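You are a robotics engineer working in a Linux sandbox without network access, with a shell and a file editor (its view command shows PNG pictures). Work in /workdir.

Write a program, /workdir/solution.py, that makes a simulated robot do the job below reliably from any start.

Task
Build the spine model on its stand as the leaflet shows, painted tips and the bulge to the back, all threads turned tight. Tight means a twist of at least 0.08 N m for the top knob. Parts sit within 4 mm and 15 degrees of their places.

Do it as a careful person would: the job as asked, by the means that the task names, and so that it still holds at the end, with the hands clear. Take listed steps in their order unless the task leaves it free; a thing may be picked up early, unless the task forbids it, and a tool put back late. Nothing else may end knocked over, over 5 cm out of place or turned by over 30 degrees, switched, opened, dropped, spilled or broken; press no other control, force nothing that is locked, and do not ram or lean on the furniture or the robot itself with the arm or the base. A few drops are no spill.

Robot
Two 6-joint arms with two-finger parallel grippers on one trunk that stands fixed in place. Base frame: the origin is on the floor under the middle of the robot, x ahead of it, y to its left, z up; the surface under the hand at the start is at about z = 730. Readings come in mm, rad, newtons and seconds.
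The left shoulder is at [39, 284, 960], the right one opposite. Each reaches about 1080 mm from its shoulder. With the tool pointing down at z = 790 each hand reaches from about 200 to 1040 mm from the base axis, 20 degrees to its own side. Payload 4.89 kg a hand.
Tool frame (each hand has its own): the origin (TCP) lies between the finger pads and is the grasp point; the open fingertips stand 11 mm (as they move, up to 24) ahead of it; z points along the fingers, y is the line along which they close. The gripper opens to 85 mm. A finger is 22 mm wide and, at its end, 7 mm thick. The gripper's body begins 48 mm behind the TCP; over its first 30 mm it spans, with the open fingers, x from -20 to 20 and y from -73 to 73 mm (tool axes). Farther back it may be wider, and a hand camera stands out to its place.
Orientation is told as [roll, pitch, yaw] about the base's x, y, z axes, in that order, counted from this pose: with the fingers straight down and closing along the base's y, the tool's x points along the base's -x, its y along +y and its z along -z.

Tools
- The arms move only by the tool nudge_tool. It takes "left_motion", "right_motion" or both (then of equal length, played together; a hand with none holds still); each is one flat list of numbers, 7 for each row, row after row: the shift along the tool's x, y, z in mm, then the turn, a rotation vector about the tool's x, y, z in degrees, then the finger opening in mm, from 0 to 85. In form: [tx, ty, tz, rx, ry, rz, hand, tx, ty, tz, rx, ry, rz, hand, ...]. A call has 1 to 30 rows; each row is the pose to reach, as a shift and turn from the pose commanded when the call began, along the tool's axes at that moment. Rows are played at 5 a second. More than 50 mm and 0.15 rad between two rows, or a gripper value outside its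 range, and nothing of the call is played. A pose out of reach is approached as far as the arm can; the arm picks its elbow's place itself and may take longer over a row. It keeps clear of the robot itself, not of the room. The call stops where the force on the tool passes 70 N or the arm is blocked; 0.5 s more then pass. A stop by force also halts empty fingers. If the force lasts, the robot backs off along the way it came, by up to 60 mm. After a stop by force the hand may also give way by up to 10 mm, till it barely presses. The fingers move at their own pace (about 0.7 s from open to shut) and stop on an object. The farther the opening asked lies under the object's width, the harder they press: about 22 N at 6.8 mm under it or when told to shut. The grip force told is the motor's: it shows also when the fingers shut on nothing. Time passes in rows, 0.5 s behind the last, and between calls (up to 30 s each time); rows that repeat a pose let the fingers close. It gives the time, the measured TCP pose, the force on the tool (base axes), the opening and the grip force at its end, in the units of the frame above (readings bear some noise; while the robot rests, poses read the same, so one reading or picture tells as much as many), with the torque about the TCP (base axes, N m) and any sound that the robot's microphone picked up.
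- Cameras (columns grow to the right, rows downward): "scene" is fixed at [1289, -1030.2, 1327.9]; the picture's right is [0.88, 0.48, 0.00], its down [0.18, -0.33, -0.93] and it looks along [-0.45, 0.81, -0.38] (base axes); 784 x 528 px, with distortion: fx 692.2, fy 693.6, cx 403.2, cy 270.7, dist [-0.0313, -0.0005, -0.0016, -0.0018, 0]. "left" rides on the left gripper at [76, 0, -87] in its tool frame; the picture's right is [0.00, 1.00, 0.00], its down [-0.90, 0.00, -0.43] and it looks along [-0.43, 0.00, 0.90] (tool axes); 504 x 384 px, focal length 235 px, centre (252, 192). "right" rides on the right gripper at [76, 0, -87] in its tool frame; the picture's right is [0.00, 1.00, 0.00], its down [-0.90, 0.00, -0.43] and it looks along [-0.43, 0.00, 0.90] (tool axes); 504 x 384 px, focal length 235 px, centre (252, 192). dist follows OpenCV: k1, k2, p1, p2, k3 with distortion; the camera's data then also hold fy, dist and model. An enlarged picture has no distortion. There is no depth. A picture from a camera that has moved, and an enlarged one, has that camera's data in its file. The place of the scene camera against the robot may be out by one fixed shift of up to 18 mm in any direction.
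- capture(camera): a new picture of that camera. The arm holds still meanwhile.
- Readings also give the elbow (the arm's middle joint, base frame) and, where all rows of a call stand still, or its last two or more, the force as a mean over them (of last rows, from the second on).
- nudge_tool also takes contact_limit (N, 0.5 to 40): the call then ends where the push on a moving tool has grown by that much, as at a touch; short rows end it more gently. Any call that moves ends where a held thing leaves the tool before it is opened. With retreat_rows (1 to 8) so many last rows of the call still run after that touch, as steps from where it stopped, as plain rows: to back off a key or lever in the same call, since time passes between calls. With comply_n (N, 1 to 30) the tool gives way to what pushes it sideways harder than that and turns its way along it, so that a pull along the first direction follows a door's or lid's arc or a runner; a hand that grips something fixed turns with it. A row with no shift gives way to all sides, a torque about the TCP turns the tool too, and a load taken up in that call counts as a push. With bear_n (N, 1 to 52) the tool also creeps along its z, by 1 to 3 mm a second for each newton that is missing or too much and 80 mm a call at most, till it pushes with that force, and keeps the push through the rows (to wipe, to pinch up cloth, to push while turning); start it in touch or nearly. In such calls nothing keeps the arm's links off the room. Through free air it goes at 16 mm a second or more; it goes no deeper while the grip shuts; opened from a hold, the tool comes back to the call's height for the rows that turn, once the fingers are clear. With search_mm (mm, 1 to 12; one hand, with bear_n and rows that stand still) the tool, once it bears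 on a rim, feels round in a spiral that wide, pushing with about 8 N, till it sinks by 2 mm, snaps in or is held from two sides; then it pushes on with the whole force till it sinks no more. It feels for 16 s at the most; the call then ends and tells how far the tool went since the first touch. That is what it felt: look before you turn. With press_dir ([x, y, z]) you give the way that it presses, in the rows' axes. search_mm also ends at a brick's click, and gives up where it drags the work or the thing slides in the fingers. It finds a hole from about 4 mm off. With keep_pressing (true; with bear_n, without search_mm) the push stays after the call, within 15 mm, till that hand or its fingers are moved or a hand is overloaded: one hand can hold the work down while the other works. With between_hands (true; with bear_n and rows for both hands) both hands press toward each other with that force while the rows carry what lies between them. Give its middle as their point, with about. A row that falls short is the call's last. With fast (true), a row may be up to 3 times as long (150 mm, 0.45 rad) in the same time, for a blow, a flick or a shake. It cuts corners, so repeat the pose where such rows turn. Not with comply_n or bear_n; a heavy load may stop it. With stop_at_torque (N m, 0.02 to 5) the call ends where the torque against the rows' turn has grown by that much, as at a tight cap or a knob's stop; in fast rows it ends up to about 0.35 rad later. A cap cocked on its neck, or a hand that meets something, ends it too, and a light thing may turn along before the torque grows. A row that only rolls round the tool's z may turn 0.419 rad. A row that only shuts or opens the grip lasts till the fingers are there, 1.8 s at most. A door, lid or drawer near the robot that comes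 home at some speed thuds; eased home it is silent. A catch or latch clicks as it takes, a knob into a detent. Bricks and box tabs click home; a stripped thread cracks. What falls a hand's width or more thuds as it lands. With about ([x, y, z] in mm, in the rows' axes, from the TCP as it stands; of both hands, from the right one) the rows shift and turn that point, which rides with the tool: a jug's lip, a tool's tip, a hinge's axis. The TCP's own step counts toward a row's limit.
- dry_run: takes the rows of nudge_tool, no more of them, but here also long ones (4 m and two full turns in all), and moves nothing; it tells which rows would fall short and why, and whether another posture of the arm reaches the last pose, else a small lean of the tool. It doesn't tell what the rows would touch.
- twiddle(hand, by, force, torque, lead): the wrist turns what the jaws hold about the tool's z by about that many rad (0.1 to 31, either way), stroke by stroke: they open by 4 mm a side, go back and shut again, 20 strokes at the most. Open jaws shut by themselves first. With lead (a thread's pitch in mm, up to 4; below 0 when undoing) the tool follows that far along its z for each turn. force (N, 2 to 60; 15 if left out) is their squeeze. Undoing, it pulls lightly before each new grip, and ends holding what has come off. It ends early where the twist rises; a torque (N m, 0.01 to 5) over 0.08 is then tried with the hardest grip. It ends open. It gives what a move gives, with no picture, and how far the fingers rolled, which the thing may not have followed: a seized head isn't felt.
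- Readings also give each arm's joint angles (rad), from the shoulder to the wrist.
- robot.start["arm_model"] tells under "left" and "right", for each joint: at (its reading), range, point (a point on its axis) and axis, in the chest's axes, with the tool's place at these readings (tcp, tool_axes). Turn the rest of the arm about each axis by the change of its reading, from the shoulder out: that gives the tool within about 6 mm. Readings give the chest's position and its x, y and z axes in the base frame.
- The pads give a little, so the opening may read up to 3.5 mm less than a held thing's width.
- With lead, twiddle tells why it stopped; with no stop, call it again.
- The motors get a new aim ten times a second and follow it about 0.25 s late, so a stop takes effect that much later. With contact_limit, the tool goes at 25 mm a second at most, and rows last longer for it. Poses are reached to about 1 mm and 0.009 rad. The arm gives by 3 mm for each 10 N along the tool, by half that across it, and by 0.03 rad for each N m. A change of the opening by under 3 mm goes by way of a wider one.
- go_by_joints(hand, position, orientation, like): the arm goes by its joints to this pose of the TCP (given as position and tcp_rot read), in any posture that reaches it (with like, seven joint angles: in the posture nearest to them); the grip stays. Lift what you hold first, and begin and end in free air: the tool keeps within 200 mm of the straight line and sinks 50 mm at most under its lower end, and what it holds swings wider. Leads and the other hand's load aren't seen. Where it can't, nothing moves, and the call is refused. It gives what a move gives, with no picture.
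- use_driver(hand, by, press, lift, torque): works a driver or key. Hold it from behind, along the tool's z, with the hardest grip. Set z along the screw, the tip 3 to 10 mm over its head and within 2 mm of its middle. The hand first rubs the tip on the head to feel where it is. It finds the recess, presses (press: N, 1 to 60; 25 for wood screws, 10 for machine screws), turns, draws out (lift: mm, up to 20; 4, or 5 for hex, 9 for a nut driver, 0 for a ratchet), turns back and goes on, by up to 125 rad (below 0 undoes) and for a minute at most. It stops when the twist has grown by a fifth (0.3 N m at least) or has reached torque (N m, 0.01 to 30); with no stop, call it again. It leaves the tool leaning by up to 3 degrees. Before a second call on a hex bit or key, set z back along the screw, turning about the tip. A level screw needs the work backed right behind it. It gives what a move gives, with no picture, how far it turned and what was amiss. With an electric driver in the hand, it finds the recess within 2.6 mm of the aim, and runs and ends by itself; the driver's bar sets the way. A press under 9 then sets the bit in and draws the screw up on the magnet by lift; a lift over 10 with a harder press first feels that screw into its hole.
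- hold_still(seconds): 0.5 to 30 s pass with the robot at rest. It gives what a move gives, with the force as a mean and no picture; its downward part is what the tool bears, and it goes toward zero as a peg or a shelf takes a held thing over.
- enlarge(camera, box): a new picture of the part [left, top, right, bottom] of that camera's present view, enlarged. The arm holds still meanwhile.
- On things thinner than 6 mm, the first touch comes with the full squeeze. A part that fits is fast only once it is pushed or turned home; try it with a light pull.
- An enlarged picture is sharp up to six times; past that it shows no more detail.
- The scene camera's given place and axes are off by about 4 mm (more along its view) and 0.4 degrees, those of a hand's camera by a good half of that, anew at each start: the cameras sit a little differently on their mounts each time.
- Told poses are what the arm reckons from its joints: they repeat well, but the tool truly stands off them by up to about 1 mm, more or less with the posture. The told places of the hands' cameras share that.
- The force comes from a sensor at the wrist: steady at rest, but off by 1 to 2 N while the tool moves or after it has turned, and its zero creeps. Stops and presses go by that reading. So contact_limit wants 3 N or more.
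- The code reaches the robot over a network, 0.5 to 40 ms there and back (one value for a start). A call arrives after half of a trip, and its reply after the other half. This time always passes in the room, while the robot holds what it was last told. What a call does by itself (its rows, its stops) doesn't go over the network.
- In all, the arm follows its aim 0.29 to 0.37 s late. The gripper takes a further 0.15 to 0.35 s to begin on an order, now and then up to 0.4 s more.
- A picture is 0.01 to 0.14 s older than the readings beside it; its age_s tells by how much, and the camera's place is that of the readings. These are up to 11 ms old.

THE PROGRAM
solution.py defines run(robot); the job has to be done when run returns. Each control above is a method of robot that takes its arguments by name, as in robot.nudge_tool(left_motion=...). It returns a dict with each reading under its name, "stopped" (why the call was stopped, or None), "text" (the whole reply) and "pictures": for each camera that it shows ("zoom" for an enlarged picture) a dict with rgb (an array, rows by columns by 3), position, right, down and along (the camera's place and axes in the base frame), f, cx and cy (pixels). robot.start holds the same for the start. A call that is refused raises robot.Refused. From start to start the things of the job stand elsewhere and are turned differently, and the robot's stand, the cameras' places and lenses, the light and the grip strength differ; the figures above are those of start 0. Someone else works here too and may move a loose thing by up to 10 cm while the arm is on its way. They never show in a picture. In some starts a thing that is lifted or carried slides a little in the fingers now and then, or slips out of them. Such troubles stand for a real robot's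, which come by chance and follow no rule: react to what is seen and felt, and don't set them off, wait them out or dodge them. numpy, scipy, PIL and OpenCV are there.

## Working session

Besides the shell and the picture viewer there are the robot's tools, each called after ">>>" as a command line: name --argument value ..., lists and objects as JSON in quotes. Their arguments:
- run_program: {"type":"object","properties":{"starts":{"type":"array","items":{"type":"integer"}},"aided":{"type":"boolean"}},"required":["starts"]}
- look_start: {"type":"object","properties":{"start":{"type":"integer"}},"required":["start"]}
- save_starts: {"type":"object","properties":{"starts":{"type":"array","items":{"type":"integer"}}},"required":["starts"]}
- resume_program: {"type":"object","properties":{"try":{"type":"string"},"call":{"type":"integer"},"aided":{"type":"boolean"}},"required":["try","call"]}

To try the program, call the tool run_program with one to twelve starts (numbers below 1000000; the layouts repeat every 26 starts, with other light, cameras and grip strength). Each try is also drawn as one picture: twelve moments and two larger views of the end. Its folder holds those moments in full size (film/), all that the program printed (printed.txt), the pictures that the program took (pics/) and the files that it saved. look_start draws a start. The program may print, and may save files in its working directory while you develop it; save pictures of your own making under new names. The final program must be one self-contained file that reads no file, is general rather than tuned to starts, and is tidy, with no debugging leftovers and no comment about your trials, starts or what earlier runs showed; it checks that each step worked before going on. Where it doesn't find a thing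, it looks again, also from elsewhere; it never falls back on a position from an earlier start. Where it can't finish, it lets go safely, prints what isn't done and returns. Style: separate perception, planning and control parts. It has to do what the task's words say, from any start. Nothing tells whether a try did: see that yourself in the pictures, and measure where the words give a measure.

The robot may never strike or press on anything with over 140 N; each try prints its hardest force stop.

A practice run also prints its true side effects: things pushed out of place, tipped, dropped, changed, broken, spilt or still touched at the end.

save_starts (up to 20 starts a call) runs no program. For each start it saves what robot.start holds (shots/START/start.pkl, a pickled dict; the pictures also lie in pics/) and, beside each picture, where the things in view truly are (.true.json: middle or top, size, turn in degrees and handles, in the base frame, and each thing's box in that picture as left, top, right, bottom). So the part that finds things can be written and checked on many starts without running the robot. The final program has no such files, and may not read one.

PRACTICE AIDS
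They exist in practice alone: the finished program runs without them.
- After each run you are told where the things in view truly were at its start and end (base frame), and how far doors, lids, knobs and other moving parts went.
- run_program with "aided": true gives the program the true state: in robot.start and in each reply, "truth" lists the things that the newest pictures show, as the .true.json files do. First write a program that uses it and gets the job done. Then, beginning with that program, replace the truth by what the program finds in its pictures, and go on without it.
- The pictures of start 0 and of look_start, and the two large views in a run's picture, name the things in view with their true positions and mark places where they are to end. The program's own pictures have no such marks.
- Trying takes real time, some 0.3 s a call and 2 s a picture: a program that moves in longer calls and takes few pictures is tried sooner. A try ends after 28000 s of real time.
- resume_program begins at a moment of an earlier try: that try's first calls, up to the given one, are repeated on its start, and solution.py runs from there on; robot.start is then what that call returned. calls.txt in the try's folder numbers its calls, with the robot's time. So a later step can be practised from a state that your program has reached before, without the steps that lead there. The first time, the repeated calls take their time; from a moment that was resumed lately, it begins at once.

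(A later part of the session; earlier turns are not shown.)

```bash
cd /workdir && cat src/b_perception.py
```

```text
# ======================================================================================================
# Perception
# ======================================================================================================

PAD_HALF_WIDTH = 11.0
OPEN_PAD_TIP = 11.0
OPEN_PAD_Y = 42.6
FINGER_OUTLINE = np.array([[0, 262], [90, 262], [140, 218], [178, 218], [180, 262], [150, 330],
                           [175, 342], [252, 335], [252, 384], [0, 384]])   # pixels; mirrored on the right


class Picture:
    """A pinhole picture together with the frame of the camera that took it."""

    def __init__(self, data, camera):
        self.rgb = np.asarray(data["rgb"], np.uint8)
        self.log = np.log(self.rgb.astype(np.float32) + 25)
        self.camera = camera
        self.eye = camera[:3, 3]
        self.focal = float(data["f"])
        self.centre = np.array([data["cx"], data["cy"]], float) - 0.5
        self.size = np.array(self.rgb.shape[1::-1])
        self._slopes = {}

    def project(self, points):
        local = (np.asarray(points, float) - self.eye) @ self.camera[:3, :3]
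        return local[..., :2] / np.maximum(local[..., 2:], 1.0) * self.focal + self.centre

    def on_level(self, pixels, z):
        """Where the rays through pixels reach the height z."""
        across = (np.asarray(pixels, float) - self.centre) / self.focal
        rays = np.concatenate([across, np.ones_like(across[..., :1])], -1) @ self.camera[:3, :3].T
        return self.eye + rays * ((z - self.eye[2]) / np.minimum(rays[..., 2], -0.05))[..., None]

    def shows(self, points):
        pixels = self.project(points)
        return ((pixels >= 0) & (pixels <= self.size - 1)).all(-1)

    def colours(self, points):
        return sample(self.rgb, self.project(points)).astype(float)

    def slopes(self, sigma):
        """The picture's gradients along columns and rows, scaled to the height of a step."""
        sigma = max(0.8, round(sigma * 2) / 2)
        if sigma not in self._slopes:
            smooth = cv2.GaussianBlur(self.log, (0, 0), sigma) * np.float32(sigma * 2.5 / 8)
            self._slopes[sigma] = cv2.Sobel(smooth, -1, 1, 0), cv2.Sobel(smooth, -1, 0, 1)
        return self._slopes[sigma]

    def homography(self, z):
        """From (x, y) on the level z to pixels."""
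        lens = np.array([[self.focal, 0, self.centre[0]], [0, self.focal, self.centre[1]], [0, 0, 1]])
        return lens @ self.camera[:3, :3].T @ np.column_stack([np.eye(3)[:, :2], [0, 0, z] - self.eye])

    def from_above(self, image, z, corner, shape, cell):
        """An image of this picture redrawn on the level z, with columns along x and rows along y."""
        grid = np.array([[cell, 0, corner[0]], [0, cell, corner[1]], [0, 0, 1]])
        return cv2.warpPerspective(image, self.homography(z) @ grid, tuple(int(n) for n in shape),
                                   flags=cv2.INTER_LINEAR | cv2.WARP_INVERSE_MAP)

    def clear_of_fingers(self):
        """Which pixels of a full picture the open gripper leaves free."""
        mask = np.ones(self.rgb.shape[:2], np.uint8)
        for outline in (FINGER_OUTLINE, FINGER_OUTLINE * [-1, 1] + [self.size[0], 0]):
            cv2.fillPoly(mask, [outline.astype(np.int32)], 0)
        return mask


def sample(image, pixels):
    grid = pixels.astype(np.float32).reshape(-1, pixels.shape[-2], 2)
    values = cv2.remap(image, grid, None, cv2.INTER_LINEAR)
    return values.reshape(pixels.shape[:-1] + image.shape[2:])


def disc_kernel(size):
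    return cv2.getStructuringElement(cv2.MORPH_ELLIPSE, (size, size))


# ---- Fitting outlines --------------------------------------------------------------------------------
# An outline is a 3 x n x 3 array: points on an edge, the same a little way along it, and a little outside.

def line(start, end, outward, spacing=0.5):
    start, end = np.asarray(start, float), np.asarray(end, float)
    count = max(2, int(np.linalg.norm(end - start) / spacing))
    points = start + (end - start) * ((np.arange(count) + 0.5) / count)[:, None]
    return np.stack([points, points + 0.1 * unit(end - start), points + 0.1 * unit(outward)])


def polygon(corners, spacing=0.5):
    corners = np.asarray(corners, float)
    sides = zip(corners, np.roll(corners, 1, 0))
    return np.concatenate([line(a, b, (a + b) / 2 - corners.mean(0), spacing) for a, b in sides], 1)


def rectangle(half_x, half_y, z=0.0, spacing=0.5):
    return polygon([[half_x, half_y, z], [-half_x, half_y, z], [-half_x, -half_y, z], [half_x, -half_y, z]],
                   spacing)


def ring(half_x, half_y, count, phase=0.0):
    angles = phase + np.arange(count) * 2 * np.pi / count
    return np.stack([half_x * np.cos(angles), half_y * np.sin(angles), np.zeros(count)], -1)


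def ellipse(half_x, half_y, count=80):
    points = ring(half_x, half_y, count)
    return np.stack([points, ring(half_x, half_y, count, 0.005), 1.01 * points])


def edge_support(picture, outline, dark_inside, poses, blur):
    """For each pose and outline point: how clearly (up to 1) the picture shows an edge there."""
    on, along, outside = (picture.project(apply(poses, points)) for points in outline)
    normal = unit((along - on)[..., ::-1] * [1, -1])
    normal *= np.sign(((outside - on) * normal).sum(-1))[..., None]
    away = np.linalg.norm(apply(poses[0], outline[0]).mean(0) - picture.eye)
    by_column, by_row = picture.slopes(blur * picture.focal / away)
    step = sample(by_column, on) * normal[..., :1] + sample(by_row, on) * normal[..., 1:]
    step = dark_inside * step.mean(-1) if dark_inside else np.sqrt((step ** 2).mean(-1))
    return step / (np.abs(step) + 0.15)


def fit(evidence, guess, span, blur, steps=9, rounds=6):
    """The pose near a guess at which outlines lie best on edges, and its mean support.

    evidence: (picture, outline, dark_inside) triples; dark_inside is 1, -1, or 0 where it is not known.
    span: how far to search in x, y, z, yaw and pitch, along the axes of the guess.
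    """
    span, best, support = np.array(span, float), np.zeros(len(span)), 0.0
    for _ in range(rounds):
        axes = [np.linspace(-reach, reach, steps) if reach else [0.0] for reach in span]
        trials = best + np.array(list(itertools.product(*axes)))
        poses = guess @ frame(*trials.T)
        scores = np.concatenate([edge_support(*term, poses, blur) for term in evidence], -1).mean(-1)
        best, support = trials[scores.argmax()], float(scores.max())
        span, blur, steps = span * 2.2 / (steps - 1), max(blur / 2, 0.08), 5
    return guess @ frame(*best), support


# ---- The hand cameras --------------------------------------------------------------------------------

def pad_outline(side):
    """The edges of an open finger's pad that stand against the background, in the tool's frame."""
    y, tip = side * OPEN_PAD_Y, OPEN_PAD_TIP
    return np.concatenate([line([-6, y, tip], [6, y, tip], [0, 0, 1], 0.8),
                           line([-PAD_HALF_WIDTH, y, tip - 26], [-PAD_HALF_WIDTH, y, tip - 6], [-1, 0, 0], 1.3)], 1)


def mount_correction(pad_pictures):
    """The shift, in the tool's frame, that puts a camera where its (side, picture) views of the pads say."""
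    evidence = [(picture, pad_outline(side), 1) for side, picture in pad_pictures]
    seen_at, support = fit(evidence, np.eye(4), [7, 7, 7], 0.6, steps=15, rounds=7)
    return inverse(seen_at) if support > 0.3 else np.eye(4)


# ---- The table and what stands on it -----------------------------------------------------------------

MAP_CORNER = np.array([188.0, -800.0])
MAP_SIZE = np.array([1200.0, 1600.0])
SWEEP_HEIGHTS = np.r_[np.arange(-800, -60, 60), np.arange(-60, 120, 6), np.arange(120, 330, 4)]


def fine_detail(picture):
    return cv2.GaussianBlur(picture.log, (0, 0), 0.8) - cv2.GaussianBlur(picture.log, (0, 0), 2.5)


def edge_points(picture, neighbours):
    """Points in space on the edges in a picture, by matching it with its neighbours level by level."""
    def window(a, b):
        return cv2.boxFilter(cv2.transform(a * b, np.ones((1, 3), np.float32) / 3), -1, (5, 5))

    detail = fine_detail(picture)
    energy = window(detail, detail)
    others = [(other, fine_detail(other) * other.clear_of_fingers()[..., None]) for other in neighbours]
    match = np.ones((len(SWEEP_HEIGHTS),) + energy.shape, np.float32)
    for level, z in enumerate(TABLE_Z + SWEEP_HEIGHTS):
        for other, image in others:
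            moved = cv2.warpPerspective(image, picture.homography(z) @ inverse(other.homography(z)),
                                        energy.shape[::-1])
            likeness = 2 * window(detail, moved) / (energy + window(moved, moved) + 1e-5)
            match[level] = np.minimum(match[level], likeness)
    levels, best = match.argmax(0), match.max(0)
    match[np.abs(np.arange(len(match), dtype=np.int16)[:, None, None] - levels.astype(np.int16)) <= 8] = -1
    strength = (detail ** 2).mean(-1)
    sure = (best > 0.85) & (best > match.max(0) + 0.15) & (strength > np.maximum(0.6 * energy, 0.012 ** 2))
    rows, columns = np.nonzero(sure & (picture.clear_of_fingers() > 0))
    return picture.on_level(np.column_stack([columns, rows]), TABLE_Z + SWEEP_HEIGHTS[levels[rows, columns]])


def well_supported(points, cell, least):
    """The points that share a cube of the given size with enough others."""
    _, index, counts = np.unique(np.floor(points / cell) @ [1e6, 1e3, 1], return_inverse=True, return_counts=True)
    return points[counts[index] >= least]


def table_outline(points):
    level = points[(np.abs(points[:, 2] - TABLE_Z) < 8) & (points[:, 0] > MAP_CORNER[0])]
    return cv2.convexHull(well_supported(level * [1, 1, 0], 20, 25)[:, :2].astype(np.float32))[:, 0]


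def standing_things(points, stand, parts):
    """Point clusters of all that rises from the table, the kit left out."""
    inside = ((points[:, :2] > MAP_CORNER) & (points[:, :2] < MAP_CORNER + MAP_SIZE)).all(1)
    points = points[inside & (points[:, 2] > TABLE_Z + 20)]
    keep = (np.abs(apply(inverse(stand @ BASE_TOP), points)[:, :2]) > np.add(BASE, 12)).any(1)
    for part in parts:
        middle, reach = (point_in(part.pose, x=22), 62) if part.kind.is_vertebra else (point_in(part.pose), 34)
        keep &= (np.linalg.norm(points[:, :2] - middle[:2], axis=1) > reach) | (points[:, 2] > TABLE_Z + 55)
    points = well_supported(points[keep], 14, 6)
    cells = tuple(((points[:, :2] - MAP_CORNER) / 10).astype(int).T)
    occupied = np.zeros((MAP_SIZE / 10).astype(int), np.uint8)
    occupied[cells] = 1
    count, labels = cv2.connectedComponents(cv2.dilate(occupied, np.ones((3, 3), np.uint8)))
    clusters = [points[labels[cells] == label] for label in range(1, count)]
    return [cluster for cluster in clusters if len(cluster) >= 40]


# ---- The stand ---------------------------------------------------------------------------------------

def rough_stand(pictures):
    """The stand's frame to a few mm, from the dark base and its light name plate in full pictures."""
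    cell, z = 4.0, BASE_Z
    total = seen = 0.0
    for picture in pictures:
        free = picture.clear_of_fingers().astype(np.float32)
        shade = picture.log.mean(-1)
        shade = (shade - np.percentile(shade[free > 0], 85)).astype(np.float32) * free
        total = total + picture.from_above(shade, z, MAP_CORNER, MAP_SIZE / cell, cell)
        seen = seen + picture.from_above(free, z, MAP_CORNER, MAP_SIZE / cell, cell)
    mosaic = (total / np.maximum(seen, 1)).astype(np.float32)
    offsets = np.arange(-32, 33) * cell
    grid = np.stack([*np.meshgrid(offsets, offsets), np.zeros((65, 65))], -1)
    found = []
    for yaw in np.arange(0, 360, 5) * DEG:
        local = apply(frame(yaw=-yaw), grid)[..., :2]
        off_base = (np.abs(local - BASE_TOP[:2, 3]) - BASE).max(-1)
        off_plate = (np.abs(local - NAME_PLATE_AT[:2, 3]) - NAME_PLATE).max(-1)
        zones = [(off_base > -25) & (off_base < 0) & (off_plate > 0), (off_base > 0) & (off_base < 16), off_plate < 0]
        base, around, plate = (cv2.filter2D(mosaic, -1, zone / zone.sum()) for zone in zones)
        contrast = np.maximum(around - base, 0) * np.maximum(plate - base, 0)
        row, column = np.unravel_index(contrast.argmax(), contrast.shape)
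        found.append((contrast.max(), *(MAP_CORNER + cell * np.array([column, row])), yaw))
    contrast, x, y, yaw = max(found)
    return frame(x, y, TABLE_Z + STAND_HEIGHT, yaw) if contrast > 0.06 else None


def find_stand(views, tiles):
    """The stand's frame from full pictures, refined in the enlarged one that shows its name plate best."""
    guess = rough_stand(views)
    if guess is None:
        return None
    plate = apply(NAME_PLATE_AT, rectangle(*NAME_PLATE, spacing=1.5))
    fits = [fit([(picture, plate, -1)], guess, [12, 12, 0, 6 * DEG], 2.0)
            for picture in tiles + views if picture.shows(apply(guess, plate[0])).all()]
    stand, support = max(fits, key=lambda result: result[1], default=(None, 0))
    return stand if support > 0.4 else None


def stud_outline(stand, eye):
    """The silhouette of the stud and of the end of the bar, as seen from a place."""
    toward = unit(apply(inverse(stand), [eye])[0] * [1, 1, 0])
    across = np.cross([0, 0, 1], toward)
    edges = []
    for side in (across, -across):
        corner = np.append(np.where(side[:2] < 0, -1, 1) * BAR, 0)
        edges.append(line(STUD_RADIUS * side - [0, 0, 11], STUD_RADIUS * side - [0, 0, 1], side))
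        edges.append(line(corner + point_in(bar_frame(17)), corner + point_in(bar_frame(30)), side))
    tip = ellipse(STUD_RADIUS - 0.5, STUD_RADIUS - 0.5, 40)
    return np.concatenate(edges + [tip[:, tip[0] @ toward < -0.7]], 1)


def fit_stud(pictures, guess):
    """The stand's frame from close views of its stud; its height is known better than they tell it."""
    evidence = [(picture, stud_outline(guess, picture.eye), 0) for picture in pictures]
    stand, support = fit(evidence, guess, [6, 6, 4], 0.4, steps=19)
    return raised(stand, guess[2, 3] - stand[2, 3]) if support > 0.24 else None


# ---- The parts ---------------------------------------------------------------------------------------

FINISHES = {        # log colour against the table: brightness, red over green, blue over green
    "bone": (-0.05, 0.03, -0.13), "blue": (-0.25, -0.17, 0.11), "pink": (-0.25, 0.34, 0.05),
    "grey": (-0.44, -0.03, 0.02), "black": (-0.95, -0.02, 0.0), "table": (0.0, 0.0, 0.0)}
FINISH_SPREAD = np.array([0.17, 0.045, 0.045])


def outlines_of(kind, pose, eye):
    """(outline, dark_inside) pairs of what a part shows to an eye above it, in the part's frame."""
    if kind is KNOB:
        radius = kind.width / 2 / np.cos(np.pi / kind.symmetry)
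        rim = polygon(ring(radius, radius, kind.symmetry, np.pi / kind.symmetry), 0.8)
        far_side = ((rim[2] - rim[0]) * (apply(inverse(pose), [eye]) - rim[0])).sum(1) < 0
        return [(rim + np.outer(np.where(far_side, kind.height, KNOB_BOSS), [0, 0, 1]), 1)]
    outlines = [(rectangle(*SLOT, -SLOT_CHAMFER, 0.8), 1), (rectangle(*np.add(SLOT, SLOT_CHAMFER), 0, 1.2), 0),
                (ellipse(kind.depth / 2 - kind.rim, kind.width / 2 - kind.rim, 64), 0)]
    return [(apply(kind.top, outline), dark_inside) for outline, dark_inside in outlines]


def fit_part(picture, kind, guess, reach=3.0, turn=12 * DEG, rounds=6):
    evidence = [(picture, *outline) for outline in outlines_of(kind, guess, picture.eye)]
    return Part(kind, *fit(evidence, guess, [reach, reach, 0, turn], reach / 5, steps=7, rounds=rounds))


def over_base(stand, points):
    return (np.abs(apply(inverse(stand @ BASE_TOP), points)[:, :2]) < BASE).all(1)


def table_colour(picture, spot, stand):
    """The colour of the bare table around a spot."""
    around = np.concatenate([ring(radius, radius, 60) for radius in range(32, 120, 10)]) + spot
    colours = picture.colours(around)[picture.shows(around) & ~over_base(stand, around)][:240]
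    if len(colours) < 20:
        colours = picture.rgb[::8, ::8].reshape(-1, 3).astype(float)
    lightness = colours.min(1)
    return np.median(colours[lightness >= np.percentile(lightness, 60)], 0) + 1


def finish_at(picture, spot, white):
    """The finish of the face around a spot, or None."""
    face = np.log(picture.colours(ring(10.3, 10.3, 48) + spot) + 25) - np.log(white + 25)
    red, green, blue = np.median(face, 0)
    tone = np.array([(red + green + blue) / 3, red - green, blue - green])
    miss, finish = min((np.linalg.norm((tone - ideal) / FINISH_SPREAD), name) for name, ideal in FINISHES.items())
    return finish if miss < 2.8 and finish != "table" else None


def paint_in(colours, white):
    """How strongly each pixel is painted (0 for bone and for greys), and its hue."""
    hue, saturation, value = np.moveaxis(cv2.cvtColor((colours / white).astype(np.float32), cv2.COLOR_RGB2HSV), -1, 0)
    could_be_bone = (hue > 15) & (hue < 70)
    return saturation * (saturation > np.where(could_be_bone, 0.45, 0.22)) * (value > 0.2), hue * DEG


def vertebra_painted(strengths, hues):
    hue = np.angle((strengths * np.exp(1j * hues)).sum())
    return min(VERTEBRAE, key=lambda kind: abs(wrap(hue - kind.tip_hue)))


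def lying_at(picture, kind, pixel, yaw, level):
    """The frame of a part that lies on a level with the middle of its top face at a pixel."""
    top = picture.on_level(pixel, level + kind.top[2, 3])
    return frame(top[0], top[1], level, yaw) @ frame(x=-kind.top[0, 3])


def name_vertebra(picture, pose, white):
    """The kind of the vertebra with its slot at a pose, and the yaw of its tip; None if no tip shows."""
    turns = (np.arange(-20, 21, 2) + np.array([[0], [180]])).ravel() * DEG
    tip = [[x, y, TIP_AT[2]] for x in TIP_AT[0] + np.arange(-7, 8, 2) for y in np.arange(-4, 5)]
    strengths, hues = paint_in(picture.colours(apply(pose @ frame(yaw=turns), tip)), white)
    shares = (strengths > 0).mean(-1)
    best = shares.argmax()
    return (vertebra_painted(strengths[best], hues[best]), yaw_of(pose) + turns[best]) if shares[best] > 0.2 else None


def bulge_to_back(picture, pose):
    """The pink disc's frame, or the same turned half round: whichever has the red bulge at its back."""
    def redness(option):
        colours = picture.colours(apply(option, ring(1.5, 3, 12) + [PINK_DISC.depth / 2 + 2.5, 0, 7.5])) + 25
        return np.mean(np.log(colours[:, 0] / colours[:, 1]) + np.log(colours[:, 0] / colours[:, 2]))
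    return max((pose, pose @ frame(yaw=np.pi)), key=redness)


def identify(picture, pixel, level, stand):
    """The part that lies on a level with its top face centred on a pixel, or None."""
    spot = picture.on_level(pixel, level + 10)
    white = table_colour(picture, spot, stand)
    finish = finish_at(picture, spot, white)
    if finish is None:
        return None
    kind = L2 if finish == "bone" else next(kind for kind in LEAFLET if kind.finish == finish)
    poses = np.array([lying_at(picture, kind, pixel, yaw, level) for yaw in np.arange(0, 180, 10) * DEG])
    support = sum(edge_support(picture, *outline, poses, 1.0).sum(-1)
                  for outline in outlines_of(kind, poses[0], picture.eye))
    pose = fit_part(picture, kind, poses[support.argmax()], 8.0 if kind is KNOB else 3.0, rounds=3).pose
    if kind.is_vertebra:
        named = name_vertebra(picture, pose, white)
        if named is None:
            return None
        slot = picture.project(point_in(pose @ kind.top))
        kind, pose = named[0], lying_at(picture, named[0], slot, named[1], level)
    if kind is PINK_DISC:
        pose = bulge_to_back(picture, pose)
    part = fit_part(picture, kind, pose, 2.0, (15 if kind is KNOB else 3 if kind.is_vertebra else 8) * DEG)
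    return part if is_borne_out(picture, part) else None


def is_borne_out(picture, part):
    """Whether a picture shows a part's outline all the way round, its plain face and its dark slot."""
    kind = part.kind
    supports = [edge_support(picture, *outline, part.pose[None], 0.5)[0]
                for outline in outlines_of(kind, part.pose, picture.eye)]
    weakest_side = min(side.mean() for side in np.array_split(supports[-1], 6))
    if kind is KNOB:
        return weakest_side > 0.4
    face, slot = (np.log(picture.colours(apply(part.pose @ kind.top, points)) + 25).mean(1)
                  for points in (ring(8.5, 11.5, 60), ring(1, 3, 12) - [0, 0, SLOT_CHAMFER]))
    is_plain = np.ptp(np.percentile(face, [3, 97])) < 0.25 and face.mean() > slot.mean() + 0.35
    return is_plain and part.score > 0.35 and supports[0].mean() > 0.45 and weakest_side > 0.07


def dark_spots(picture):
    """The pixels of dark spots as small as a slot or as large as the knob."""
    z = TABLE_Z + 10
    corners = picture.on_level(picture.size * [[0, 0], [0, 1], [1, 0], [1, 1]], z)[:, :2]
    low, high = np.maximum(corners.min(0), MAP_CORNER), np.minimum(corners.max(0), MAP_CORNER + MAP_SIZE)
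    if (high - low).min() < 20:
        return []
    millimetre = picture.focal / np.linalg.norm(picture.on_level(picture.size / 2, z) - picture.eye)
    shade = cv2.GaussianBlur(picture.log.mean(-1), (0, 0), max(0.6 * millimetre, 0.5))
    shade = picture.from_above(shade, z, low, high - low, 1.0)
    inside = cv2.erode((shade > 3).astype(np.uint8), disc_kernel(25)) > 0
    spots = []
    for size, depth, smallest, largest in ((13, 0.2, 25, 190), (41, 0.6, 400, 1200)):
        dark = cv2.morphologyEx(shade, cv2.MORPH_BLACKHAT, disc_kernel(size)) > depth
        dark = cv2.morphologyEx(dark.astype(np.uint8), cv2.MORPH_OPEN, disc_kernel(size // 4))
        _, _, stats, centres = cv2.connectedComponentsWithStats(dark)
        spots += [[*(low + centre), z] for area, centre in zip(stats[1:, cv2.CC_STAT_AREA], centres[1:])
                  if smallest <= area <= largest and inside[int(centre[1]), int(centre[0])]]
    return [picture.project(spot) for spot in spots]


def levels_under(picture, pixel, height, stand):
    """What a thing seen at a pixel, so high over its foot, may lie on."""
    return [BASE_Z, TABLE_Z] if over_base(stand, [picture.on_level(pixel, BASE_Z + height)])[0] else [TABLE_Z]


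def find_parts(picture, stand):
    """The parts that lie flat on the table or on the stand's base."""
    bar = np.array([point_in(stand @ bar_frame(seat_depth(step))) for step in range(len(LEAFLET))]) - picture.eye
    parts = []
    for pixel in dark_spots(picture):
        ray = unit(picture.on_level(pixel, TABLE_Z) - picture.eye)
        if np.linalg.norm(np.cross(bar, ray), axis=1).min() > 10:
            options = (identify(picture, pixel, level, stand) for level in levels_under(picture, pixel, 10, stand))
            parts += itertools.islice(filter(None, options), 1)
    return parts


def best_sightings(pictures, stand):
    """The parts in several pictures, those seen from farthest away first."""
    sightings = [(np.linalg.norm(point_in(part.pose) - picture.eye), part)
                 for picture in pictures for part in find_parts(picture, stand)]
    return [part for _, part in sorted(sightings, key=lambda sighting: -sighting[0])]


# ---- Vertebrae that have fallen ----------------------------------------------------------------------

def label_is_inverted(picture, part):
    """Whether the lettering on the front of a vertebra stands on its head."""
    kind, cell = part.kind, 0.25
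    y, z = np.meshgrid(np.arange(15, -15, -cell), np.arange(11, -11, -cell))
    x = (2 - kind.depth / 2) * np.sqrt(1 - (2 * y / kind.width) ** 2)
    front = picture.colours(apply(part.pose @ kind.middle, np.stack([x, y, z], -1))).mean(-1).astype(np.float32)
    sheet = np.zeros((130, 320), np.uint8)
    cv2.putText(sheet, kind.name.split()[0], (20, 100), cv2.FONT_HERSHEY_COMPLEX, 3, 255, 12)
    left, top, width, height = cv2.boundingRect(sheet)
    lettering = sheet[top - 5:top + height + 5, left - 10:left + width + 10].astype(np.float32)

    def likeness(image):
        sizes = itertools.product(np.arange(14, 22.5, 0.75) / cell, np.arange(6, 11.5, 0.5) / cell)
        models = [cv2.resize(image, (int(wide), int(high)), interpolation=cv2.INTER_AREA) for wide, high in sizes]
        return max(np.abs(cv2.matchTemplate(front, model, cv2.TM_CCOEFF_NORMED)).max() for model in models)
    return likeness(lettering[::-1, ::-1]) > likeness(lettering) + 0.04


def silhouette(picture, kind, middle, window):
    """Masks, within a window of a picture, of a vertebra's bone, of its paint and of a band around it."""
    corner = [window[1].start, window[0].start]
    bone, paint = np.zeros((2, *picture.rgb[window].shape[:2]), np.uint8)
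    millimetre = picture.focal / np.linalg.norm(point_in(middle, x=35) - picture.eye)

    def pixels(points):
        return np.round(16 * (picture.project(apply(middle, points)) - corner)).astype(np.int32)

    rims = [ring(kind.depth / 2, kind.width / 2, 20) + [0, 0, z] for z in (-kind.height / 2, kind.height / 2)]
    cv2.fillConvexPoly(bone, cv2.convexHull(pixels(np.concatenate(rims))), 1, shift=4)
    for mask, course, thickness in ((bone, [[28, kind.span / 2 - 4, 2], [22, 0, 2], [28, 4 - kind.span / 2, 2]], 7),
                                    (bone, [[30, 16, 4], [40, 0, -2], [30, -16, 4]], 11),
                                    (paint, [[47, 0, -1], [57, 0, -2]], 10)):
        cv2.polylines(mask, [pixels(course)], False, 1, max(1, round(thickness * millimetre) - 1), shift=4)
    whole = bone | paint
    return bone > paint, paint > 0, cv2.dilate(whole, np.ones((2 * round(3 * millimetre) + 1,) * 2)) > whole


def fit_upended(picture, kind, tip, level, stand):
    """A vertebra that stands on its front, perhaps rolled to one side, with its painted tip at a point."""
    white = table_colour(picture, picture.on_level(picture.project(tip), TABLE_Z), stand)
    reach = picture.project(tip + list(itertools.product((-65, 65), (-65, 65), (-75, -20))))
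    window = tuple(slice(max(0, int(low)), max(1, int(high))) for low, high in zip(reach.min(0), reach.max(0)))[::-1]
    red, green, blue = np.moveaxis(picture.log[window] - np.log(white + 25), -1, 0)
    strengths, hues = paint_in(picture.rgb[window], white)
    is_paint = (strengths > 0) & (np.abs(wrap(hues - kind.tip_hue)) < 15 * DEG)
    is_bone = (green - blue > 0.06) & (np.abs(red - green - 0.04) < 0.09)

    def footing(x, y, yaw, roll):
        return frame(tip[0] + x, tip[1] + y, level, yaw) @ frame(-2, -TIP_AT[0] * np.sin(roll)) @ kind.resting(ON_FRONT)

    def support(trial):
        bone, paint, band = silhouette(picture, kind, footing(*trial) @ kind.middle @ frame(yaw=trial[3]), window)
        return sum(weight * (seen & mask).sum() / max(mask.sum(), 1)
                   for weight, seen, mask in ((0.8, is_bone, bone), (0.2, is_paint, paint), (-0.6, is_bone, band)))

    def refined(trial):
        for scale in (3, 3, 2, 2, 1, 1, 0.5):
            for step in scale * np.diag([1, 1, 2 * DEG, 2 * DEG]):
                trial = max((trial, trial + step, trial - step), key=support)
        return trial

    guess = max(np.array(list(itertools.product([0], [0], range(0, 360, 10), (-20, 0, 20)))) * DEG, key=support)
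    best = max(refined(guess), refined(guess * [1, 1, 1, -1] + [0, 0, np.pi, 0]), key=support)
    return Part(kind, footing(*best), support(best))


def find_upended(picture, kind, stand):
    """The vertebra of a kind, if a picture shows it standing on its front; as a list."""
    strengths, hues = paint_in(picture.rgb, table_colour(picture, picture.on_level(picture.size / 2, TABLE_Z), stand))
    _, labels, stats, centres = cv2.connectedComponentsWithStats(cv2.erode((strengths > 0).astype(np.uint8), disc_kernel(3)))
    found, height = [], kind.depth / 2 + TIP_AT[0]
    for label, (area, pixel) in enumerate(zip(stats[:, cv2.CC_STAT_AREA], centres)):
        for level in levels_under(picture, pixel, height, stand):
            tip = picture.on_level(pixel, level + height)
            is_tip_sized = 25 < area * (np.linalg.norm(tip - picture.eye) / picture.focal) ** 2 < 400
            if is_tip_sized and vertebra_painted(strengths[labels == label], hues[labels == label]) is kind:
                found.append(fit_upended(picture, kind, tip, level, stand))
    return sorted((part for part in found if part.score > 0.62), key=lambda part: part.score)[-1:]
```

```bash
cd /workdir && sed -n 1,290p src/c_planning.py
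```

```text
# ======================================================================================================
# Planning
# ======================================================================================================

# ---- The robot's body, as spheres (x, y, z, radius) --------------------------------------------------

ARM_BASE = np.array([60.0, -420.0, 960.0])      # of the right arm; the left one is its mirror image
UPPER_ARM, FOREARM, WRIST_OFFSET, WRIST_LINK, WRIST_TO_TOOL = 425.0, 392.0, 134.0, 100.0, 242.0
WIDE_OPEN = 85.0
SURVEY_Z = 1150.0


def parked(hand):
    return frame(450, 430 * SIDE[hand], SURVEY_Z) @ FINGERS_DOWN


def dot(a, b):
    return (a * b).sum(-1)


@dataclass
class Posture:
    """What an arm does to reach each of some tool frames."""
    slack: np.ndarray       # how much farther it could stretch; below 0 where it cannot get there
    heading: np.ndarray     # the tool's heading, counted the way round that the last joint can turn
    spheres: np.ndarray


def posture(hand, tools):
    mirror, up = np.array([1, -SIDE[hand], 1]), np.array([0, 0, 1])
    tool_x, _, tool_z, tcp = np.moveaxis(tools[:, :3], -1, 0) * mirror
    wrist = tcp - ARM_BASE - WRIST_TO_TOOL * tool_z
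    radius = np.hypot(wrist[:, 0], wrist[:, 1])
    pan = np.arctan2(wrist[:, 1], wrist[:, 0]) - np.arcsin(WRIST_OFFSET / np.maximum(radius, WRIST_OFFSET))
    outward, across = np.moveaxis(frame(yaw=pan)[:, :3, :2], -1, 0)
    link = unit(np.cross(tool_z, across))
    end = wrist - WRIST_LINK * link - WRIST_OFFSET * across
    span = np.linalg.norm(end, axis=1)
    at_shoulder = np.arccos(np.clip((span ** 2 + UPPER_ARM ** 2 - FOREARM ** 2) / (2 * span * UPPER_ARM), -1, 1))
    lift = (np.arctan2(dot(end, outward), end[:, 2]) - at_shoulder)[:, None]
    elbow = UPPER_ARM * (np.sin(lift) * outward + np.cos(lift) * up)
    wrist_bend = np.arctan2(dot(np.cross(link, end - elbow), across), dot(link, end - elbow))
    roll = np.arctan2(dot(np.cross(tool_x, link), tool_z), -dot(link, tool_x))
    within_limits = (span > 175) & (radius > 270) & (np.abs(roll) < 2.9) & (np.abs(wrist_bend) < 2.65)
    rough_heading = (pan - roll) * mirror[1]

    balls = [(share * elbow + 138 * across, 65) for share in (0.6, 0.8, 1.0)] + [(elbow + 50 * across, 65)]
    balls += [(elbow + share * (end - elbow), 54) for share in np.arange(1, 8) / 7]
    balls += [(end + offset * across, 52) for offset in (55, 110)] + [(wrist + offset * link, 52) for offset in (-105, -50, 15)]
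    spheres = np.stack([np.insert((ARM_BASE + centre) * mirror, 3, size, 1) for centre, size in balls], 1)
    return Posture(np.where(within_limits, UPPER_ARM + FOREARM - 7 - span, -1.0),
                   rough_heading + wrap(yaw_of(tools) - rough_heading), spheres)


def pad_tip(opening):
    """How far the fingertips stand ahead of the TCP; they swing on links 57 mm long."""
    return OPEN_PAD_TIP + np.sqrt(57.2 ** 2 - (opening / 2 - 5.5) ** 2) - np.sqrt(57.2 ** 2 - 37.0 ** 2)


def gripper_spheres(opening):
    tip = pad_tip(opening)
    spheres = [[0, 0, z, 46] for z in (-135, -165, -195, -225, -255)]
    spheres += [[-42, 0, -107, 28], [81, 0, -102, 24], [52, 0, -113, 19]]       # side box, camera and its bracket
    spheres += [[0, y, -66, 21] for y in np.linspace(-52, 52, 7)] + [[0, y, -90, 24] for y in (-40, 40)] + [[0, 0, -100, 38]]
    for side in (1, -1):
        spheres += [[x, side * (opening / 2 + 3.5), tip - z, 4.5] for x in (-7, 0, 7) for z in (4, 11, 19, 27)]
        spheres += [[0, side * (opening / 2 + y), tip - z, size] for y, z, size in ((10, 40, 14), (16, 58, 18))]
    return np.array(spheres, float)


def placed(frames, spheres):
    centres = apply(frames, spheres[:, :3])
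    return np.concatenate([centres, np.broadcast_to(spheres[:, 3:], centres.shape[:-1] + (1,))], -1)


# ---- What is in the way, as points -------------------------------------------------------------------

def box_points(low, high, spacing=4.0):
    axes = [np.linspace(a, b, int(np.ceil((b - a) / spacing)) + 1) for a, b in zip(low, high)]
    points = np.stack(np.meshgrid(*axes), -1).reshape(-1, 3)
    return points[(np.isclose(points, low) | np.isclose(points, high)).any(1)]


def part_points(kind, spacing=4.0):
    """Points all over a part, in its own frame."""
    rim = ring(kind.depth / 2, kind.width / 2, int(140 / spacing))
    points = [rim + [0, 0, z] for z in np.linspace(0, kind.height, int(kind.height / spacing) + 2)]
    points.append(rim[::2] / 2 + [0, 0, kind.height])
    if kind.is_vertebra:
        blocks = [([20, -19, 3], [43, 19, kind.height]), ([43, -3, 5], [63, 3, 19]),
                  ([22, -kind.span / 2, 13], [29, kind.span / 2, 22])]
        points += [box_points(low, high, spacing) for low, high in blocks]
    return np.concatenate(points)


def stand_points(stacked):
    """Points all over the stand and the parts on it, in the stand's frame."""
    base = np.concatenate([box_points([-BASE[0], -BASE[1], -10], [*BASE, -3]), rectangle(*BASE, spacing=4)[0]])
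    points = [apply(BASE_TOP, base), box_points([-8, -8, -330], [8, 8, -270])]
    points += [ring(half_x, half_y, 60) + [x, 0, z] for x, z, half_x, half_y in SACRUM]
    points += [apply(bar_frame(depth), ring(*np.add(BAR, 1), 6)) for depth in np.arange(0, seat_depth(0), 4)]
    points += [apply(on_bar(kind, seat_depth(step)), part_points(kind)) for step, kind in enumerate(LEAFLET[:stacked])]
    return np.concatenate(points)


def trunk_points():
    """Points on the beam that carries the arms, on its mast and on the shoulders."""
    blocks = [([-50, -560, 700], [165, 560, 800]), ([-20, -45, 800], [80, 45, 1500]),
              ([-15, -495, 800], [135, -345, 1035]), ([-15, 345, 800], [135, 495, 1035])]
    return np.concatenate([box_points(low, high, 15) for low, high in blocks])


def solid_under(points, cell=5.0):
    """Points all over the solid that lies under scattered points, with their gaps closed and a skin added."""
    heights = np.zeros((MAP_SIZE / cell).astype(int), np.float32)
    np.maximum.at(heights, tuple(((points[:, :2] - MAP_CORNER) / cell).astype(int).T), points[:, 2] - TABLE_Z)
    heights = cv2.dilate(cv2.morphologyEx(heights, cv2.MORPH_CLOSE, disc_kernel(13)), disc_kernel(3))
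    beside = cv2.erode(heights, disc_kernel(3))
    layers = [np.insert(MAP_CORNER + cell * (np.argwhere((heights > z) & (beside <= z + cell)) + 0.5), 2, TABLE_Z + z + cell, 1)
              for z in np.arange(0, heights.max() + cell, cell)]
    return np.concatenate(layers)


@dataclass
class Scene:
    """What is known of the workplace."""
    stand: np.ndarray = None
    table: np.ndarray = None                                    # its outline
    clutter: np.ndarray = field(default_factory=trunk_points)   # points on all that is not part of the kit
    loose: list = field(default_factory=list)                   # the parts that lie about
    overturned: set = field(default_factory=set)                # the vertebrae known to lie upside down
    failed_grips: list = field(default_factory=list)            # tool frames not to be tried again for this step
    stacked: int = 0

    @property
    def wanted(self):
        return LEAFLET[self.stacked]

    def candidates(self):
        return [part for part in self.loose if part.kind is self.wanted]

    def stack_one(self):
        self.stacked += 1
        self.loose = [part for part in self.loose if part.kind in LEAFLET[self.stacked:]]
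        self.failed_grips = []

    def map_clutter(self, points):
        things = standing_things(points, self.stand, self.loose)
        self.clutter = np.concatenate([trunk_points(), solid_under(np.concatenate([points[:0], *things]))])

    def note(self, part):
        """Takes in a part that was just seen, in place of what it contradicts. Gives it as it is now known."""
        if part.kind in self.overturned and part.quarters == UPRIGHT:
            part = part.turned_over()
        wanted = LEAFLET[self.stacked:].count(part.kind)
        if wanted:
            self.loose = [other for other in self.loose if distance(other.pose, part.pose) > 22
                          and (wanted > 1 or other.kind is not part.kind)] + [part]
        return part

    def has_failed(self, tool):
        return any(distance(tool, failed) < 6 and np.linalg.norm(turn_between(tool, failed)) < 20 * DEG
                   for failed in self.failed_grips)

    def forget(self, part):
        self.loose = [other for other in self.loose if other is not part]

    def inside_table(self, points):
        return np.array([cv2.pointPolygonTest(self.table, (float(x), float(y)), True) for x, y in points[:, :2]])

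    def obstacles(self, without=(), with_stand=True):
        points = [self.clutter] + [apply(part.pose, part_points(part.kind)) for part in self.loose if part not in without]
        if with_stand:
            points.append(apply(self.stand, stand_points(self.stacked)))
        return cKDTree(np.concatenate(points), balanced_tree=False, compact_nodes=False)


# ---- Free space and routes through it ----------------------------------------------------------------

NEAR_MARGIN = 2.0
TRAVEL_MARGIN = 14.0
STANCE_SCALE = np.array([1, 1, 1, 170, 260])    # about how far the hand's parts move for each unit


class Space:
    """Where one arm may be, with given spheres on its tool, while the other arm is parked.

    Spheres and obstacles are drawn generously; a leeway takes some of that back.
    """

    def __init__(self, hand, obstacles, tool_spheres, leeway=0.0):
        other = HANDS[1 - HANDS.index(hand)]
        self.hand, self.obstacles, self.tool_spheres, self.leeway = hand, obstacles, tool_spheres, leeway
        self.other_arm = np.concatenate([posture(other, parked(other)[None]).spheres[0],
                                         placed(parked(other), np.array([[15, 0, -70, 105], [0, 0, -200, 80]]))])

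    def gaps(self, tools):
        """For each tool frame and each sphere of the arm: the room around it, up to the margin for travel."""
        arm = posture(self.hand, tools)
        spheres = np.concatenate([arm.spheres, placed(tools, self.tool_spheres)], 1)
        gaps = np.full(spheres.shape[:2], -np.inf)
        centres, radii = spheres[arm.slack >= 0, :, :3], spheres[0, :, 3]
        room = centres[..., 2] - (TABLE_Z - NEAR_MARGIN)
        for group in (radii < 10, (radii >= 10) & (radii < 30), radii >= 30):
            nearest = self.obstacles.query(centres[:, group], distance_upper_bound=radii[group].max() + TRAVEL_MARGIN)[0]
            room[:, group] = np.minimum(room[:, group], nearest + np.minimum(self.leeway, radii[group] - 1.5))
        large = radii >= 10
        to_other = np.linalg.norm(centres[:, large, None] - self.other_arm[:, :3], axis=-1) - self.other_arm[:, 3]
        room[:, large] = np.minimum(room[:, large], to_other.min(-1) - 25)
        gaps[arm.slack >= 0] = np.minimum(room - radii, TRAVEL_MARGIN)
        return gaps

    def is_free(self, tools, margin=NEAR_MARGIN):
        return (self.gaps(tools) >= margin).all(1) if len(tools) else np.zeros(0, bool)

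    def can_come_to(self, poses, grip):
        """For each pose of a part: whether the hand can come into a grip on it, and lift it."""
        tools = poses @ grip.hold
        free = self.is_free(grip.backed_off(tools))
        for height in np.linspace(0, HOVER, 4):
            free[free] = self.is_free(raised(tools[free], height))
        return free

    def stances(self, tools):
        stances = stance_of(tools)
        stances[:, 3] = posture(self.hand, tools).heading
        return stances

    def waypoints(self, ends, spread, generator):
        """Free stances scattered about the line between two, and about its ends."""
        share = np.clip(generator.uniform(-0.3, 1.3, (400, 1)), 0, 1)
        scatter = generator.normal(size=(400, 5)) * generator.uniform(0.1, 1, (400, 1)) * spread / STANCE_SCALE
        stances = ends[0] + share * (ends[1] - ends[0]) + scatter + [0, 0, spread / 4, 0, 0]
        stances[:, 2] = np.minimum(stances[:, 2], SURVEY_Z + 30)
        stances[:, 4] = np.clip(stances[:, 4], min(0, *ends[:, 4]), max(THREADING_LEAN, *ends[:, 4]))
        tools = tool_frame(stances)
        return self.stances(tools[self.is_free(tools, TRAVEL_MARGIN)])

    def route(self, start, goal, allowed=None):
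        """Tool frames that lead from one to another by straight steps in stance, or None.

        Takes the shortest way through scattered waypoints, striking out steps as they prove blocked.
        `allowed` tells which positions may serve as waypoints.
        """
        ends = self.stances(np.array([start, goal]))
        room_at_ends, generator = self.gaps(np.array([start, goal])), np.random.default_rng(0)
        room_at_ends[np.isinf(room_at_ends)] = 0.0
        for spread in (0, 120, 250, 400):
            between = self.waypoints(ends, spread, generator) if spread else ends[:0]
            if allowed is not None and len(between):
                between = between[allowed(between[:, :3])]
            nodes = np.concatenate([ends, between[:90]])
            lengths = np.linalg.norm((nodes[:, None] - nodes) * STANCE_SCALE, axis=-1)
            costs, passed = lengths + 40, set()
            for _ in range(400):
                came_from = dijkstra(costs, indices=1, return_predecessors=True)[1]
                if came_from[0] < 0:
                    break
                way = [0]
                while way[-1] != 1:
                    way.append(came_from[way[-1]])
                for a, b in set(zip(way, way[1:])) - passed:
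                    needed = room_at_ends[[end for end in (a, b) if end < 2]].min(0, initial=TRAVEL_MARGIN) - 1
                    steps = tool_frame(np.linspace(nodes[a], nodes[b], int(lengths[a, b] / 12) + 3)[1:-1])
                    if not all((self.gaps(some) >= needed).all() for some in (steps[::5], steps)):
                        costs[a, b] = costs[b, a] = np.inf
                        break
                    passed.add((a, b))
                else:
                    return nodes[way]
        return None


# ---- Grips -------------------------------------------------------------------------------------------

HOVER = 45.0                # from how high the hand comes straight down on a part
ABOVE_STUD = 22.0           # and from how high with a part on the stud
THREADING_LEAN = 40 * DEG   # leaves the bar room to pass in front of the gripper


@dataclass(frozen=True)
class Grip:
    """A grip by the sides of a part's round body, told for the part as it rests in one way."""
    kind: Kind
    turn: float             # the tool's heading against the part's
    lean: float
    quarters: int = UPRIGHT

    @property
```

```bash
cd /workdir && sed -n 291,560p src/c_planning.py
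```

```text
    def width(self):
        return float(np.hypot(self.kind.width * np.cos(self.turn), self.kind.depth * np.sin(self.turn)))

    @property
    def opening(self):
        return self.width + 14

    @property
    def awkwardness(self):
        return 3 * abs(self.lean) + (0 if self.kind is KNOB else 3 * abs(np.sin(2 * self.turn)))

    @property
    def hold(self):
        """The tool's frame in the part's: pads just clear of the table and centred on the part's side.

        On a vertebra that stands on its front, they also stay clear of its arms and of the face they point to.
        """
        kind = self.kind
        clearance = 3.5 if kind is KNOB else 1.0 if self.quarters == UPRIGHT else 2.0
        lean, toward = abs(self.lean) + 1e-6, 1 if self.lean >= 0 else -1
        if self.quarters == ON_FRONT:
            corner = -8.0
        else:
            rise = kind.height / 2 - clearance
            behind = rise * np.tan(lean)
            corner = (behind - min(rise / np.tan(lean), 2 * PAD_HALF_WIDTH / np.cos(lean) - behind)) / 2
        lowest_corner = frame(yaw=self.turn) @ tool_frame([toward * corner, 0, clearance, 0, self.lean])
        return inverse(kind.resting(self.quarters)) @ lowest_corner @ frame(-toward * PAD_HALF_WIDTH, 0, -pad_tip(self.width))

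    def backed_off(self, tools, by=HOVER):
        """Where the open hand comes from and goes to."""
        return tools @ frame(z=-by) if self.quarters == ON_FRONT else raised(tools, by)

    def spheres(self, loaded=False):
        """The gripper about to take the part, or with the part in it."""
        if not loaded:
            return gripper_spheres(self.opening)
        load = np.insert(apply(inverse(self.hold), part_points(self.kind, 14)), 3, 3.0, 1)
        return np.concatenate([gripper_spheres(self.width), load])


def fitting_grips(kind, hand, scene):
    """The grips in which a hand can put an upright part on the stand."""
    if kind is KNOB:
        stroke = plan_stroke(hand, scene)
        return [] if stroke is None else [Grip(kind, turn * 30 * DEG, stroke.lean) for turn in range(12)]
    if not can_thread(hand, scene):
        return []
    return [Grip(kind, turn * np.pi, THREADING_LEAN) for turn in range(kind.symmetry)]


def righting_grips(kind, quarters):
    """The grips in which a fallen vertebra can be set down a quarter turn nearer to upright."""
    lean = 45 * DEG if quarters == ON_FRONT else -45 * DEG
    return [Grip(kind, 0.0, lean, ON_FRONT), Grip(kind, np.pi, -lean, ON_FRONT)]


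def onward_grips(kind, quarters, hand, scene):
    return fitting_grips(kind, hand, scene) if quarters == UPRIGHT else righting_grips(kind, quarters)


def shifting_grips(part):
    """The grips in which a part can be moved across the table; none meets a bulge or a vertebra's arms."""
    kind = part.kind
    if part.quarters == ON_FRONT:
        return righting_grips(kind, ON_FRONT) + righting_grips(kind, UPSIDE_DOWN)
    turns = (-15, 0, 15) if kind.is_vertebra else (-30, 0, 30) if kind is PINK_DISC else range(0, 180, 30)
    grips = [Grip(kind, (turn + half) * DEG, lean * DEG, part.quarters)
             for lean in (0, 15, -15, 30, -30, 40, -40, 48) for turn in turns for half in (0, 180)]
    return [grip for grip in grips if not (kind.is_vertebra and grip.hold[0, 2] < -np.sin(32 * DEG))]


def threading_pose(stand, kind, depth):
    return stand @ on_bar(kind, depth) @ Grip(kind, 0.0, THREADING_LEAN).hold


def withdrawn(tool):
    """Where the open hand draws back to, off a part on the stand."""
    return tool @ frame(z=-45)


def can_thread(hand, scene):
    """Whether a hand can follow the next part all the way down the bar."""
    kind, seat = LEAFLET[scene.stacked], seat_depth(scene.stacked)
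    tools = [threading_pose(scene.stand, kind, depth) for depth in np.linspace(-ABOVE_STUD, seat, 12)]
    tools = np.array(tools + [withdrawn(tools[-1])])
    space = Space(hand, scene.obstacles(with_stand=False), Grip(kind, 0.0, THREADING_LEAN).spheres())
    return space.is_free(tools, 8).all() and posture(hand, tools).slack.min() > 8


@dataclass
class Stroke:
    """How a hand swings about the stud to turn the knob clockwise."""
    lean: float
    heading: float          # at which it begins
    sweep: float

    def tool(self, stud, depth, turned=0.0):
        return frame(*stud) @ frame(z=-depth, yaw=self.heading - turned) @ Grip(KNOB, 0.0, self.lean).hold


def plan_stroke(hand, scene):
    """The most upright stroke that is long enough and well within a hand's reach, or None."""
    space = Space(hand, scene.obstacles(with_stand=False), gripper_spheres(WIDE_OPEN))
    headings = np.arange(180, -180, -10) * DEG
    for sweep, lean in itertools.product((150, 90, 60), np.arange(0, 41, 10) * DEG):
        tools = Stroke(lean, 0.0, 0.0).tool(point_in(scene.stand), -ABOVE_STUD, -headings)
        slack = np.where(space.is_free(tools, 8), posture(hand, tools).slack, -1)
        least = np.min([np.roll(slack, -ahead) for ahead in range(sweep // 10 + 1)], 0)
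        if least.max() > 20:
            merit = np.where(least > 20, np.minimum(least, 60) - 5 * np.abs(headings - sweep * DEG / 2), -np.inf)
            return Stroke(lean, headings[merit.argmax()], sweep * DEG)
    return None


# ---- Looking, taking and setting down ----------------------------------------------------------------

VIEW_POINT = np.array([50.0, 0.0, 100.0])       # in the tool's frame: where the camera sees past the fingers
NOMINAL_EYE = np.array([76.0, 0.0, -87.0])


def plan_look(hand, scene, point, near, back_off=0.0):
    """A free tool frame, as like `near` as may be, from which the camera looks steeply down on a point."""
    heading, lean, farther = np.array(list(itertools.product(
        np.arange(0, 360, 15) * DEG, np.arange(-10, 50, 10) * DEG, (0, 60, 140)))).T
    seen_at = VIEW_POINT + np.outer(farther + back_off, unit(VIEW_POINT - NOMINAL_EYE))
    tools = frame(*point, heading, -lean) @ FINGERS_DOWN @ frame(*-seen_at.T)
    obstacles = scene.obstacles()
    space = Space(hand, obstacles, gripper_spheres(WIDE_OPEN))
    sight_lines = point + unit(apply(tools, [NOMINAL_EYE]) - point) * np.arange(85, 180 + back_off, 15)[:, None]
    hidden = (obstacles.query(sight_lines, distance_upper_bound=30)[0] < 30).any(1)
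    turn = np.abs(space.stances(tools)[:, 3] - space.stances(near[None])[0, 3])
    cost = turn + 4 * np.abs(lean) + farther / 50 + 8 * hidden
    free = space.is_free(tools, TRAVEL_MARGIN)
    return tools[free][cost[free].argmin()] if free.any() else None


def places_to_search(scene, first):
    """Points all over the table, those nearest to a given one first."""
    grid = np.mgrid[-675:676:150, -675:676:150, 0:1].reshape(3, -1).T + [*scene.stand[:2, 3], TABLE_Z]
    return sorted(grid[scene.inside_table(grid) > -20], key=lambda point: np.linalg.norm(point - first))


@dataclass
class Pick:
    hand: str
    part: Part
    grip: Grip
    leeway: float = 0.0
    spot: np.ndarray = None     # where to set the part down; None if it goes straight on the stand

    @property
    def tool(self):
        return self.part.pose @ self.grip.hold


def possible_picks(scene, part, hand, grips, leeway=0.0, without=()):
    obstacles = scene.obstacles(without=(part, *without))
    return [Pick(hand, part, grip, leeway) for grip in grips if not scene.has_failed(part.pose @ grip.hold)
            and Space(hand, obstacles, grip.spheres(), leeway).can_come_to(part.pose[None], grip)[0]]


def updated_pick(scene, pick, part):
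    """The same pick of a part that has been seen anew; None if it is no longer possible."""
    period = 2 * np.pi / part.kind.symmetry
    part.pose = part.pose @ frame(yaw=period * round((yaw_of(pick.part.pose) - yaw_of(part.pose)) / period))
    is_possible = part.quarters == pick.part.quarters and possible_picks(scene, part, pick.hand, [pick.grip], pick.leeway + 2)
    return replace(pick, part=part) if is_possible else None


def plan_spot(scene, pick, quarters, away_from=None):
    """A free pose on the table where a pick's hand can set its part down to rest in a given way, or None.

    There it lies ready for an onward grip; or, given points to be away from, just well away from those.
    """
    kind, obstacles = pick.part.kind, scene.obstacles(without=(pick.part,))
    grid = np.mgrid[-400:401:25, -400:401:25, 0:1].reshape(3, -1).T + [*scene.stand[:2, 3], TABLE_Z + 8]
    inside, room = scene.inside_table(grid), obstacles.query(grid)[0] - (48 if kind.is_vertebra else 24)
    cost = np.linalg.norm(grid - pick.part.centre, axis=1) / 4 - 3 * np.minimum(room, 50) - np.minimum(inside, 160)
    usable = np.flatnonzero((inside > 70) & (room > 10))
    if away_from is None:
        onward = [(hand, grip) for hand in HANDS for grip in onward_grips(kind, quarters, hand, scene)]
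    else:
        onward = [(pick.hand, pick.grip)]
        usable = usable[[all(np.linalg.norm(place - point) > 150 for point in away_from) for place in grid[usable]]]
    resting = kind.resting(quarters)
    resting = frame(x=-Part(kind, resting).centre[0]) @ resting
    for some in np.array_split(usable[np.argsort(cost[usable])], max(1, len(usable) // 12)):
        poses = frame(grid[some, :1], grid[some, 1:2], TABLE_Z, np.arange(0, 360, 20) * DEG).reshape(-1, 4, 4) @ resting
        poses = poses[is_roomy(obstacles, pick.hand, pick.grip, poses)]
        poses = poses[np.any([np.zeros(len(poses))] + [is_roomy(obstacles, *option, poses) for option in onward], 0)]
        if len(poses):
            turn = np.abs(posture(pick.hand, poses @ pick.grip.hold).heading - posture(pick.hand, pick.tool[None]).heading)
            return poses[np.argmin(turn + 2 * np.abs(wrap(yaw_of(poses) - yaw_of(scene.stand))))]
    return None


def is_roomy(obstacles, hand, grip, poses):
    """For each pose of a part: whether a hand can grip it there with room and reach to spare."""
    spheres = grip.spheres()
    spheres[spheres[:, 3] >= 10, 3] += 6
    return Space(hand, obstacles, spheres).can_come_to(poses, grip) & (posture(hand, poses @ grip.hold).slack > 15)


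def first_with_spot(scene, picks, quarters_back=0, away_from=None):
    """The easiest of some picks for which there is a spot to set the part down, or None."""
    for pick in sorted(picks, key=lambda option: effort(option) + option.grip.awkwardness)[:8]:
        pick.spot = plan_spot(scene, pick, pick.part.quarters - quarters_back, away_from)
        if pick.spot is not None:
            return pick
    return None


def shifting_picks(scene, parts, leeway, without=()):
    return [pick for hand in HANDS for part in parts
            for pick in possible_picks(scene, part, hand, shifting_grips(part), leeway, without)]


def plan_onward(scene, parts, leeway):
    """How one of some like parts can be taken to the stand, or else be righted or moved to a better spot."""
    kind, quarters = parts[0].kind, parts[0].quarters
    picks = [pick for hand in HANDS for grips in [onward_grips(kind, quarters, hand, scene)]
             for part in parts for pick in possible_picks(scene, part, hand, grips, leeway)]
    if picks and quarters == UPRIGHT:
        return min(picks, key=lambda pick: effort(pick) + abs(wrap(yaw_of(pick.tool) - yaw_of(scene.stand))))
    return first_with_spot(scene, picks, 1) or first_with_spot(scene, shifting_picks(scene, parts, leeway))


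def plan_clearing(scene, parts, leeway):
    """How a neighbour that keeps the hands from one of some parts can be moved away."""
    for part in parts:
        near = sorted((other for other in scene.loose if other is not part and distance(other.pose, part.pose) < 200),
                      key=lambda other: distance(other.pose, part.pose))
        for some in [[other] for other in near] + [near]:
            if shifting_picks(scene, [part], leeway, without=some):
                for other in some:
                    pick = first_with_spot(scene, shifting_picks(scene, [other], leeway), away_from=[part.centre])
                    if pick is not None:
                        return pick
    return None


def plan_pick(scene):
    """The next pick on the way to putting the wanted part on the stand. None if there is no way."""
    parts = scene.candidates()
    options = (plan(scene, parts, leeway) for leeway in (0.0, 7.0) for plan in (plan_onward, plan_clearing) if parts)
    return next(filter(None, options), None)


def effort(pick):
    """Grows as the arm nears the end of its reach, and as the hand turns round."""
    arm = posture(pick.hand, pick.tool[None])
    return max(0.0, 1 - arm.slack[0] / 40) + 0.2 * abs(arm.heading[0])
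```

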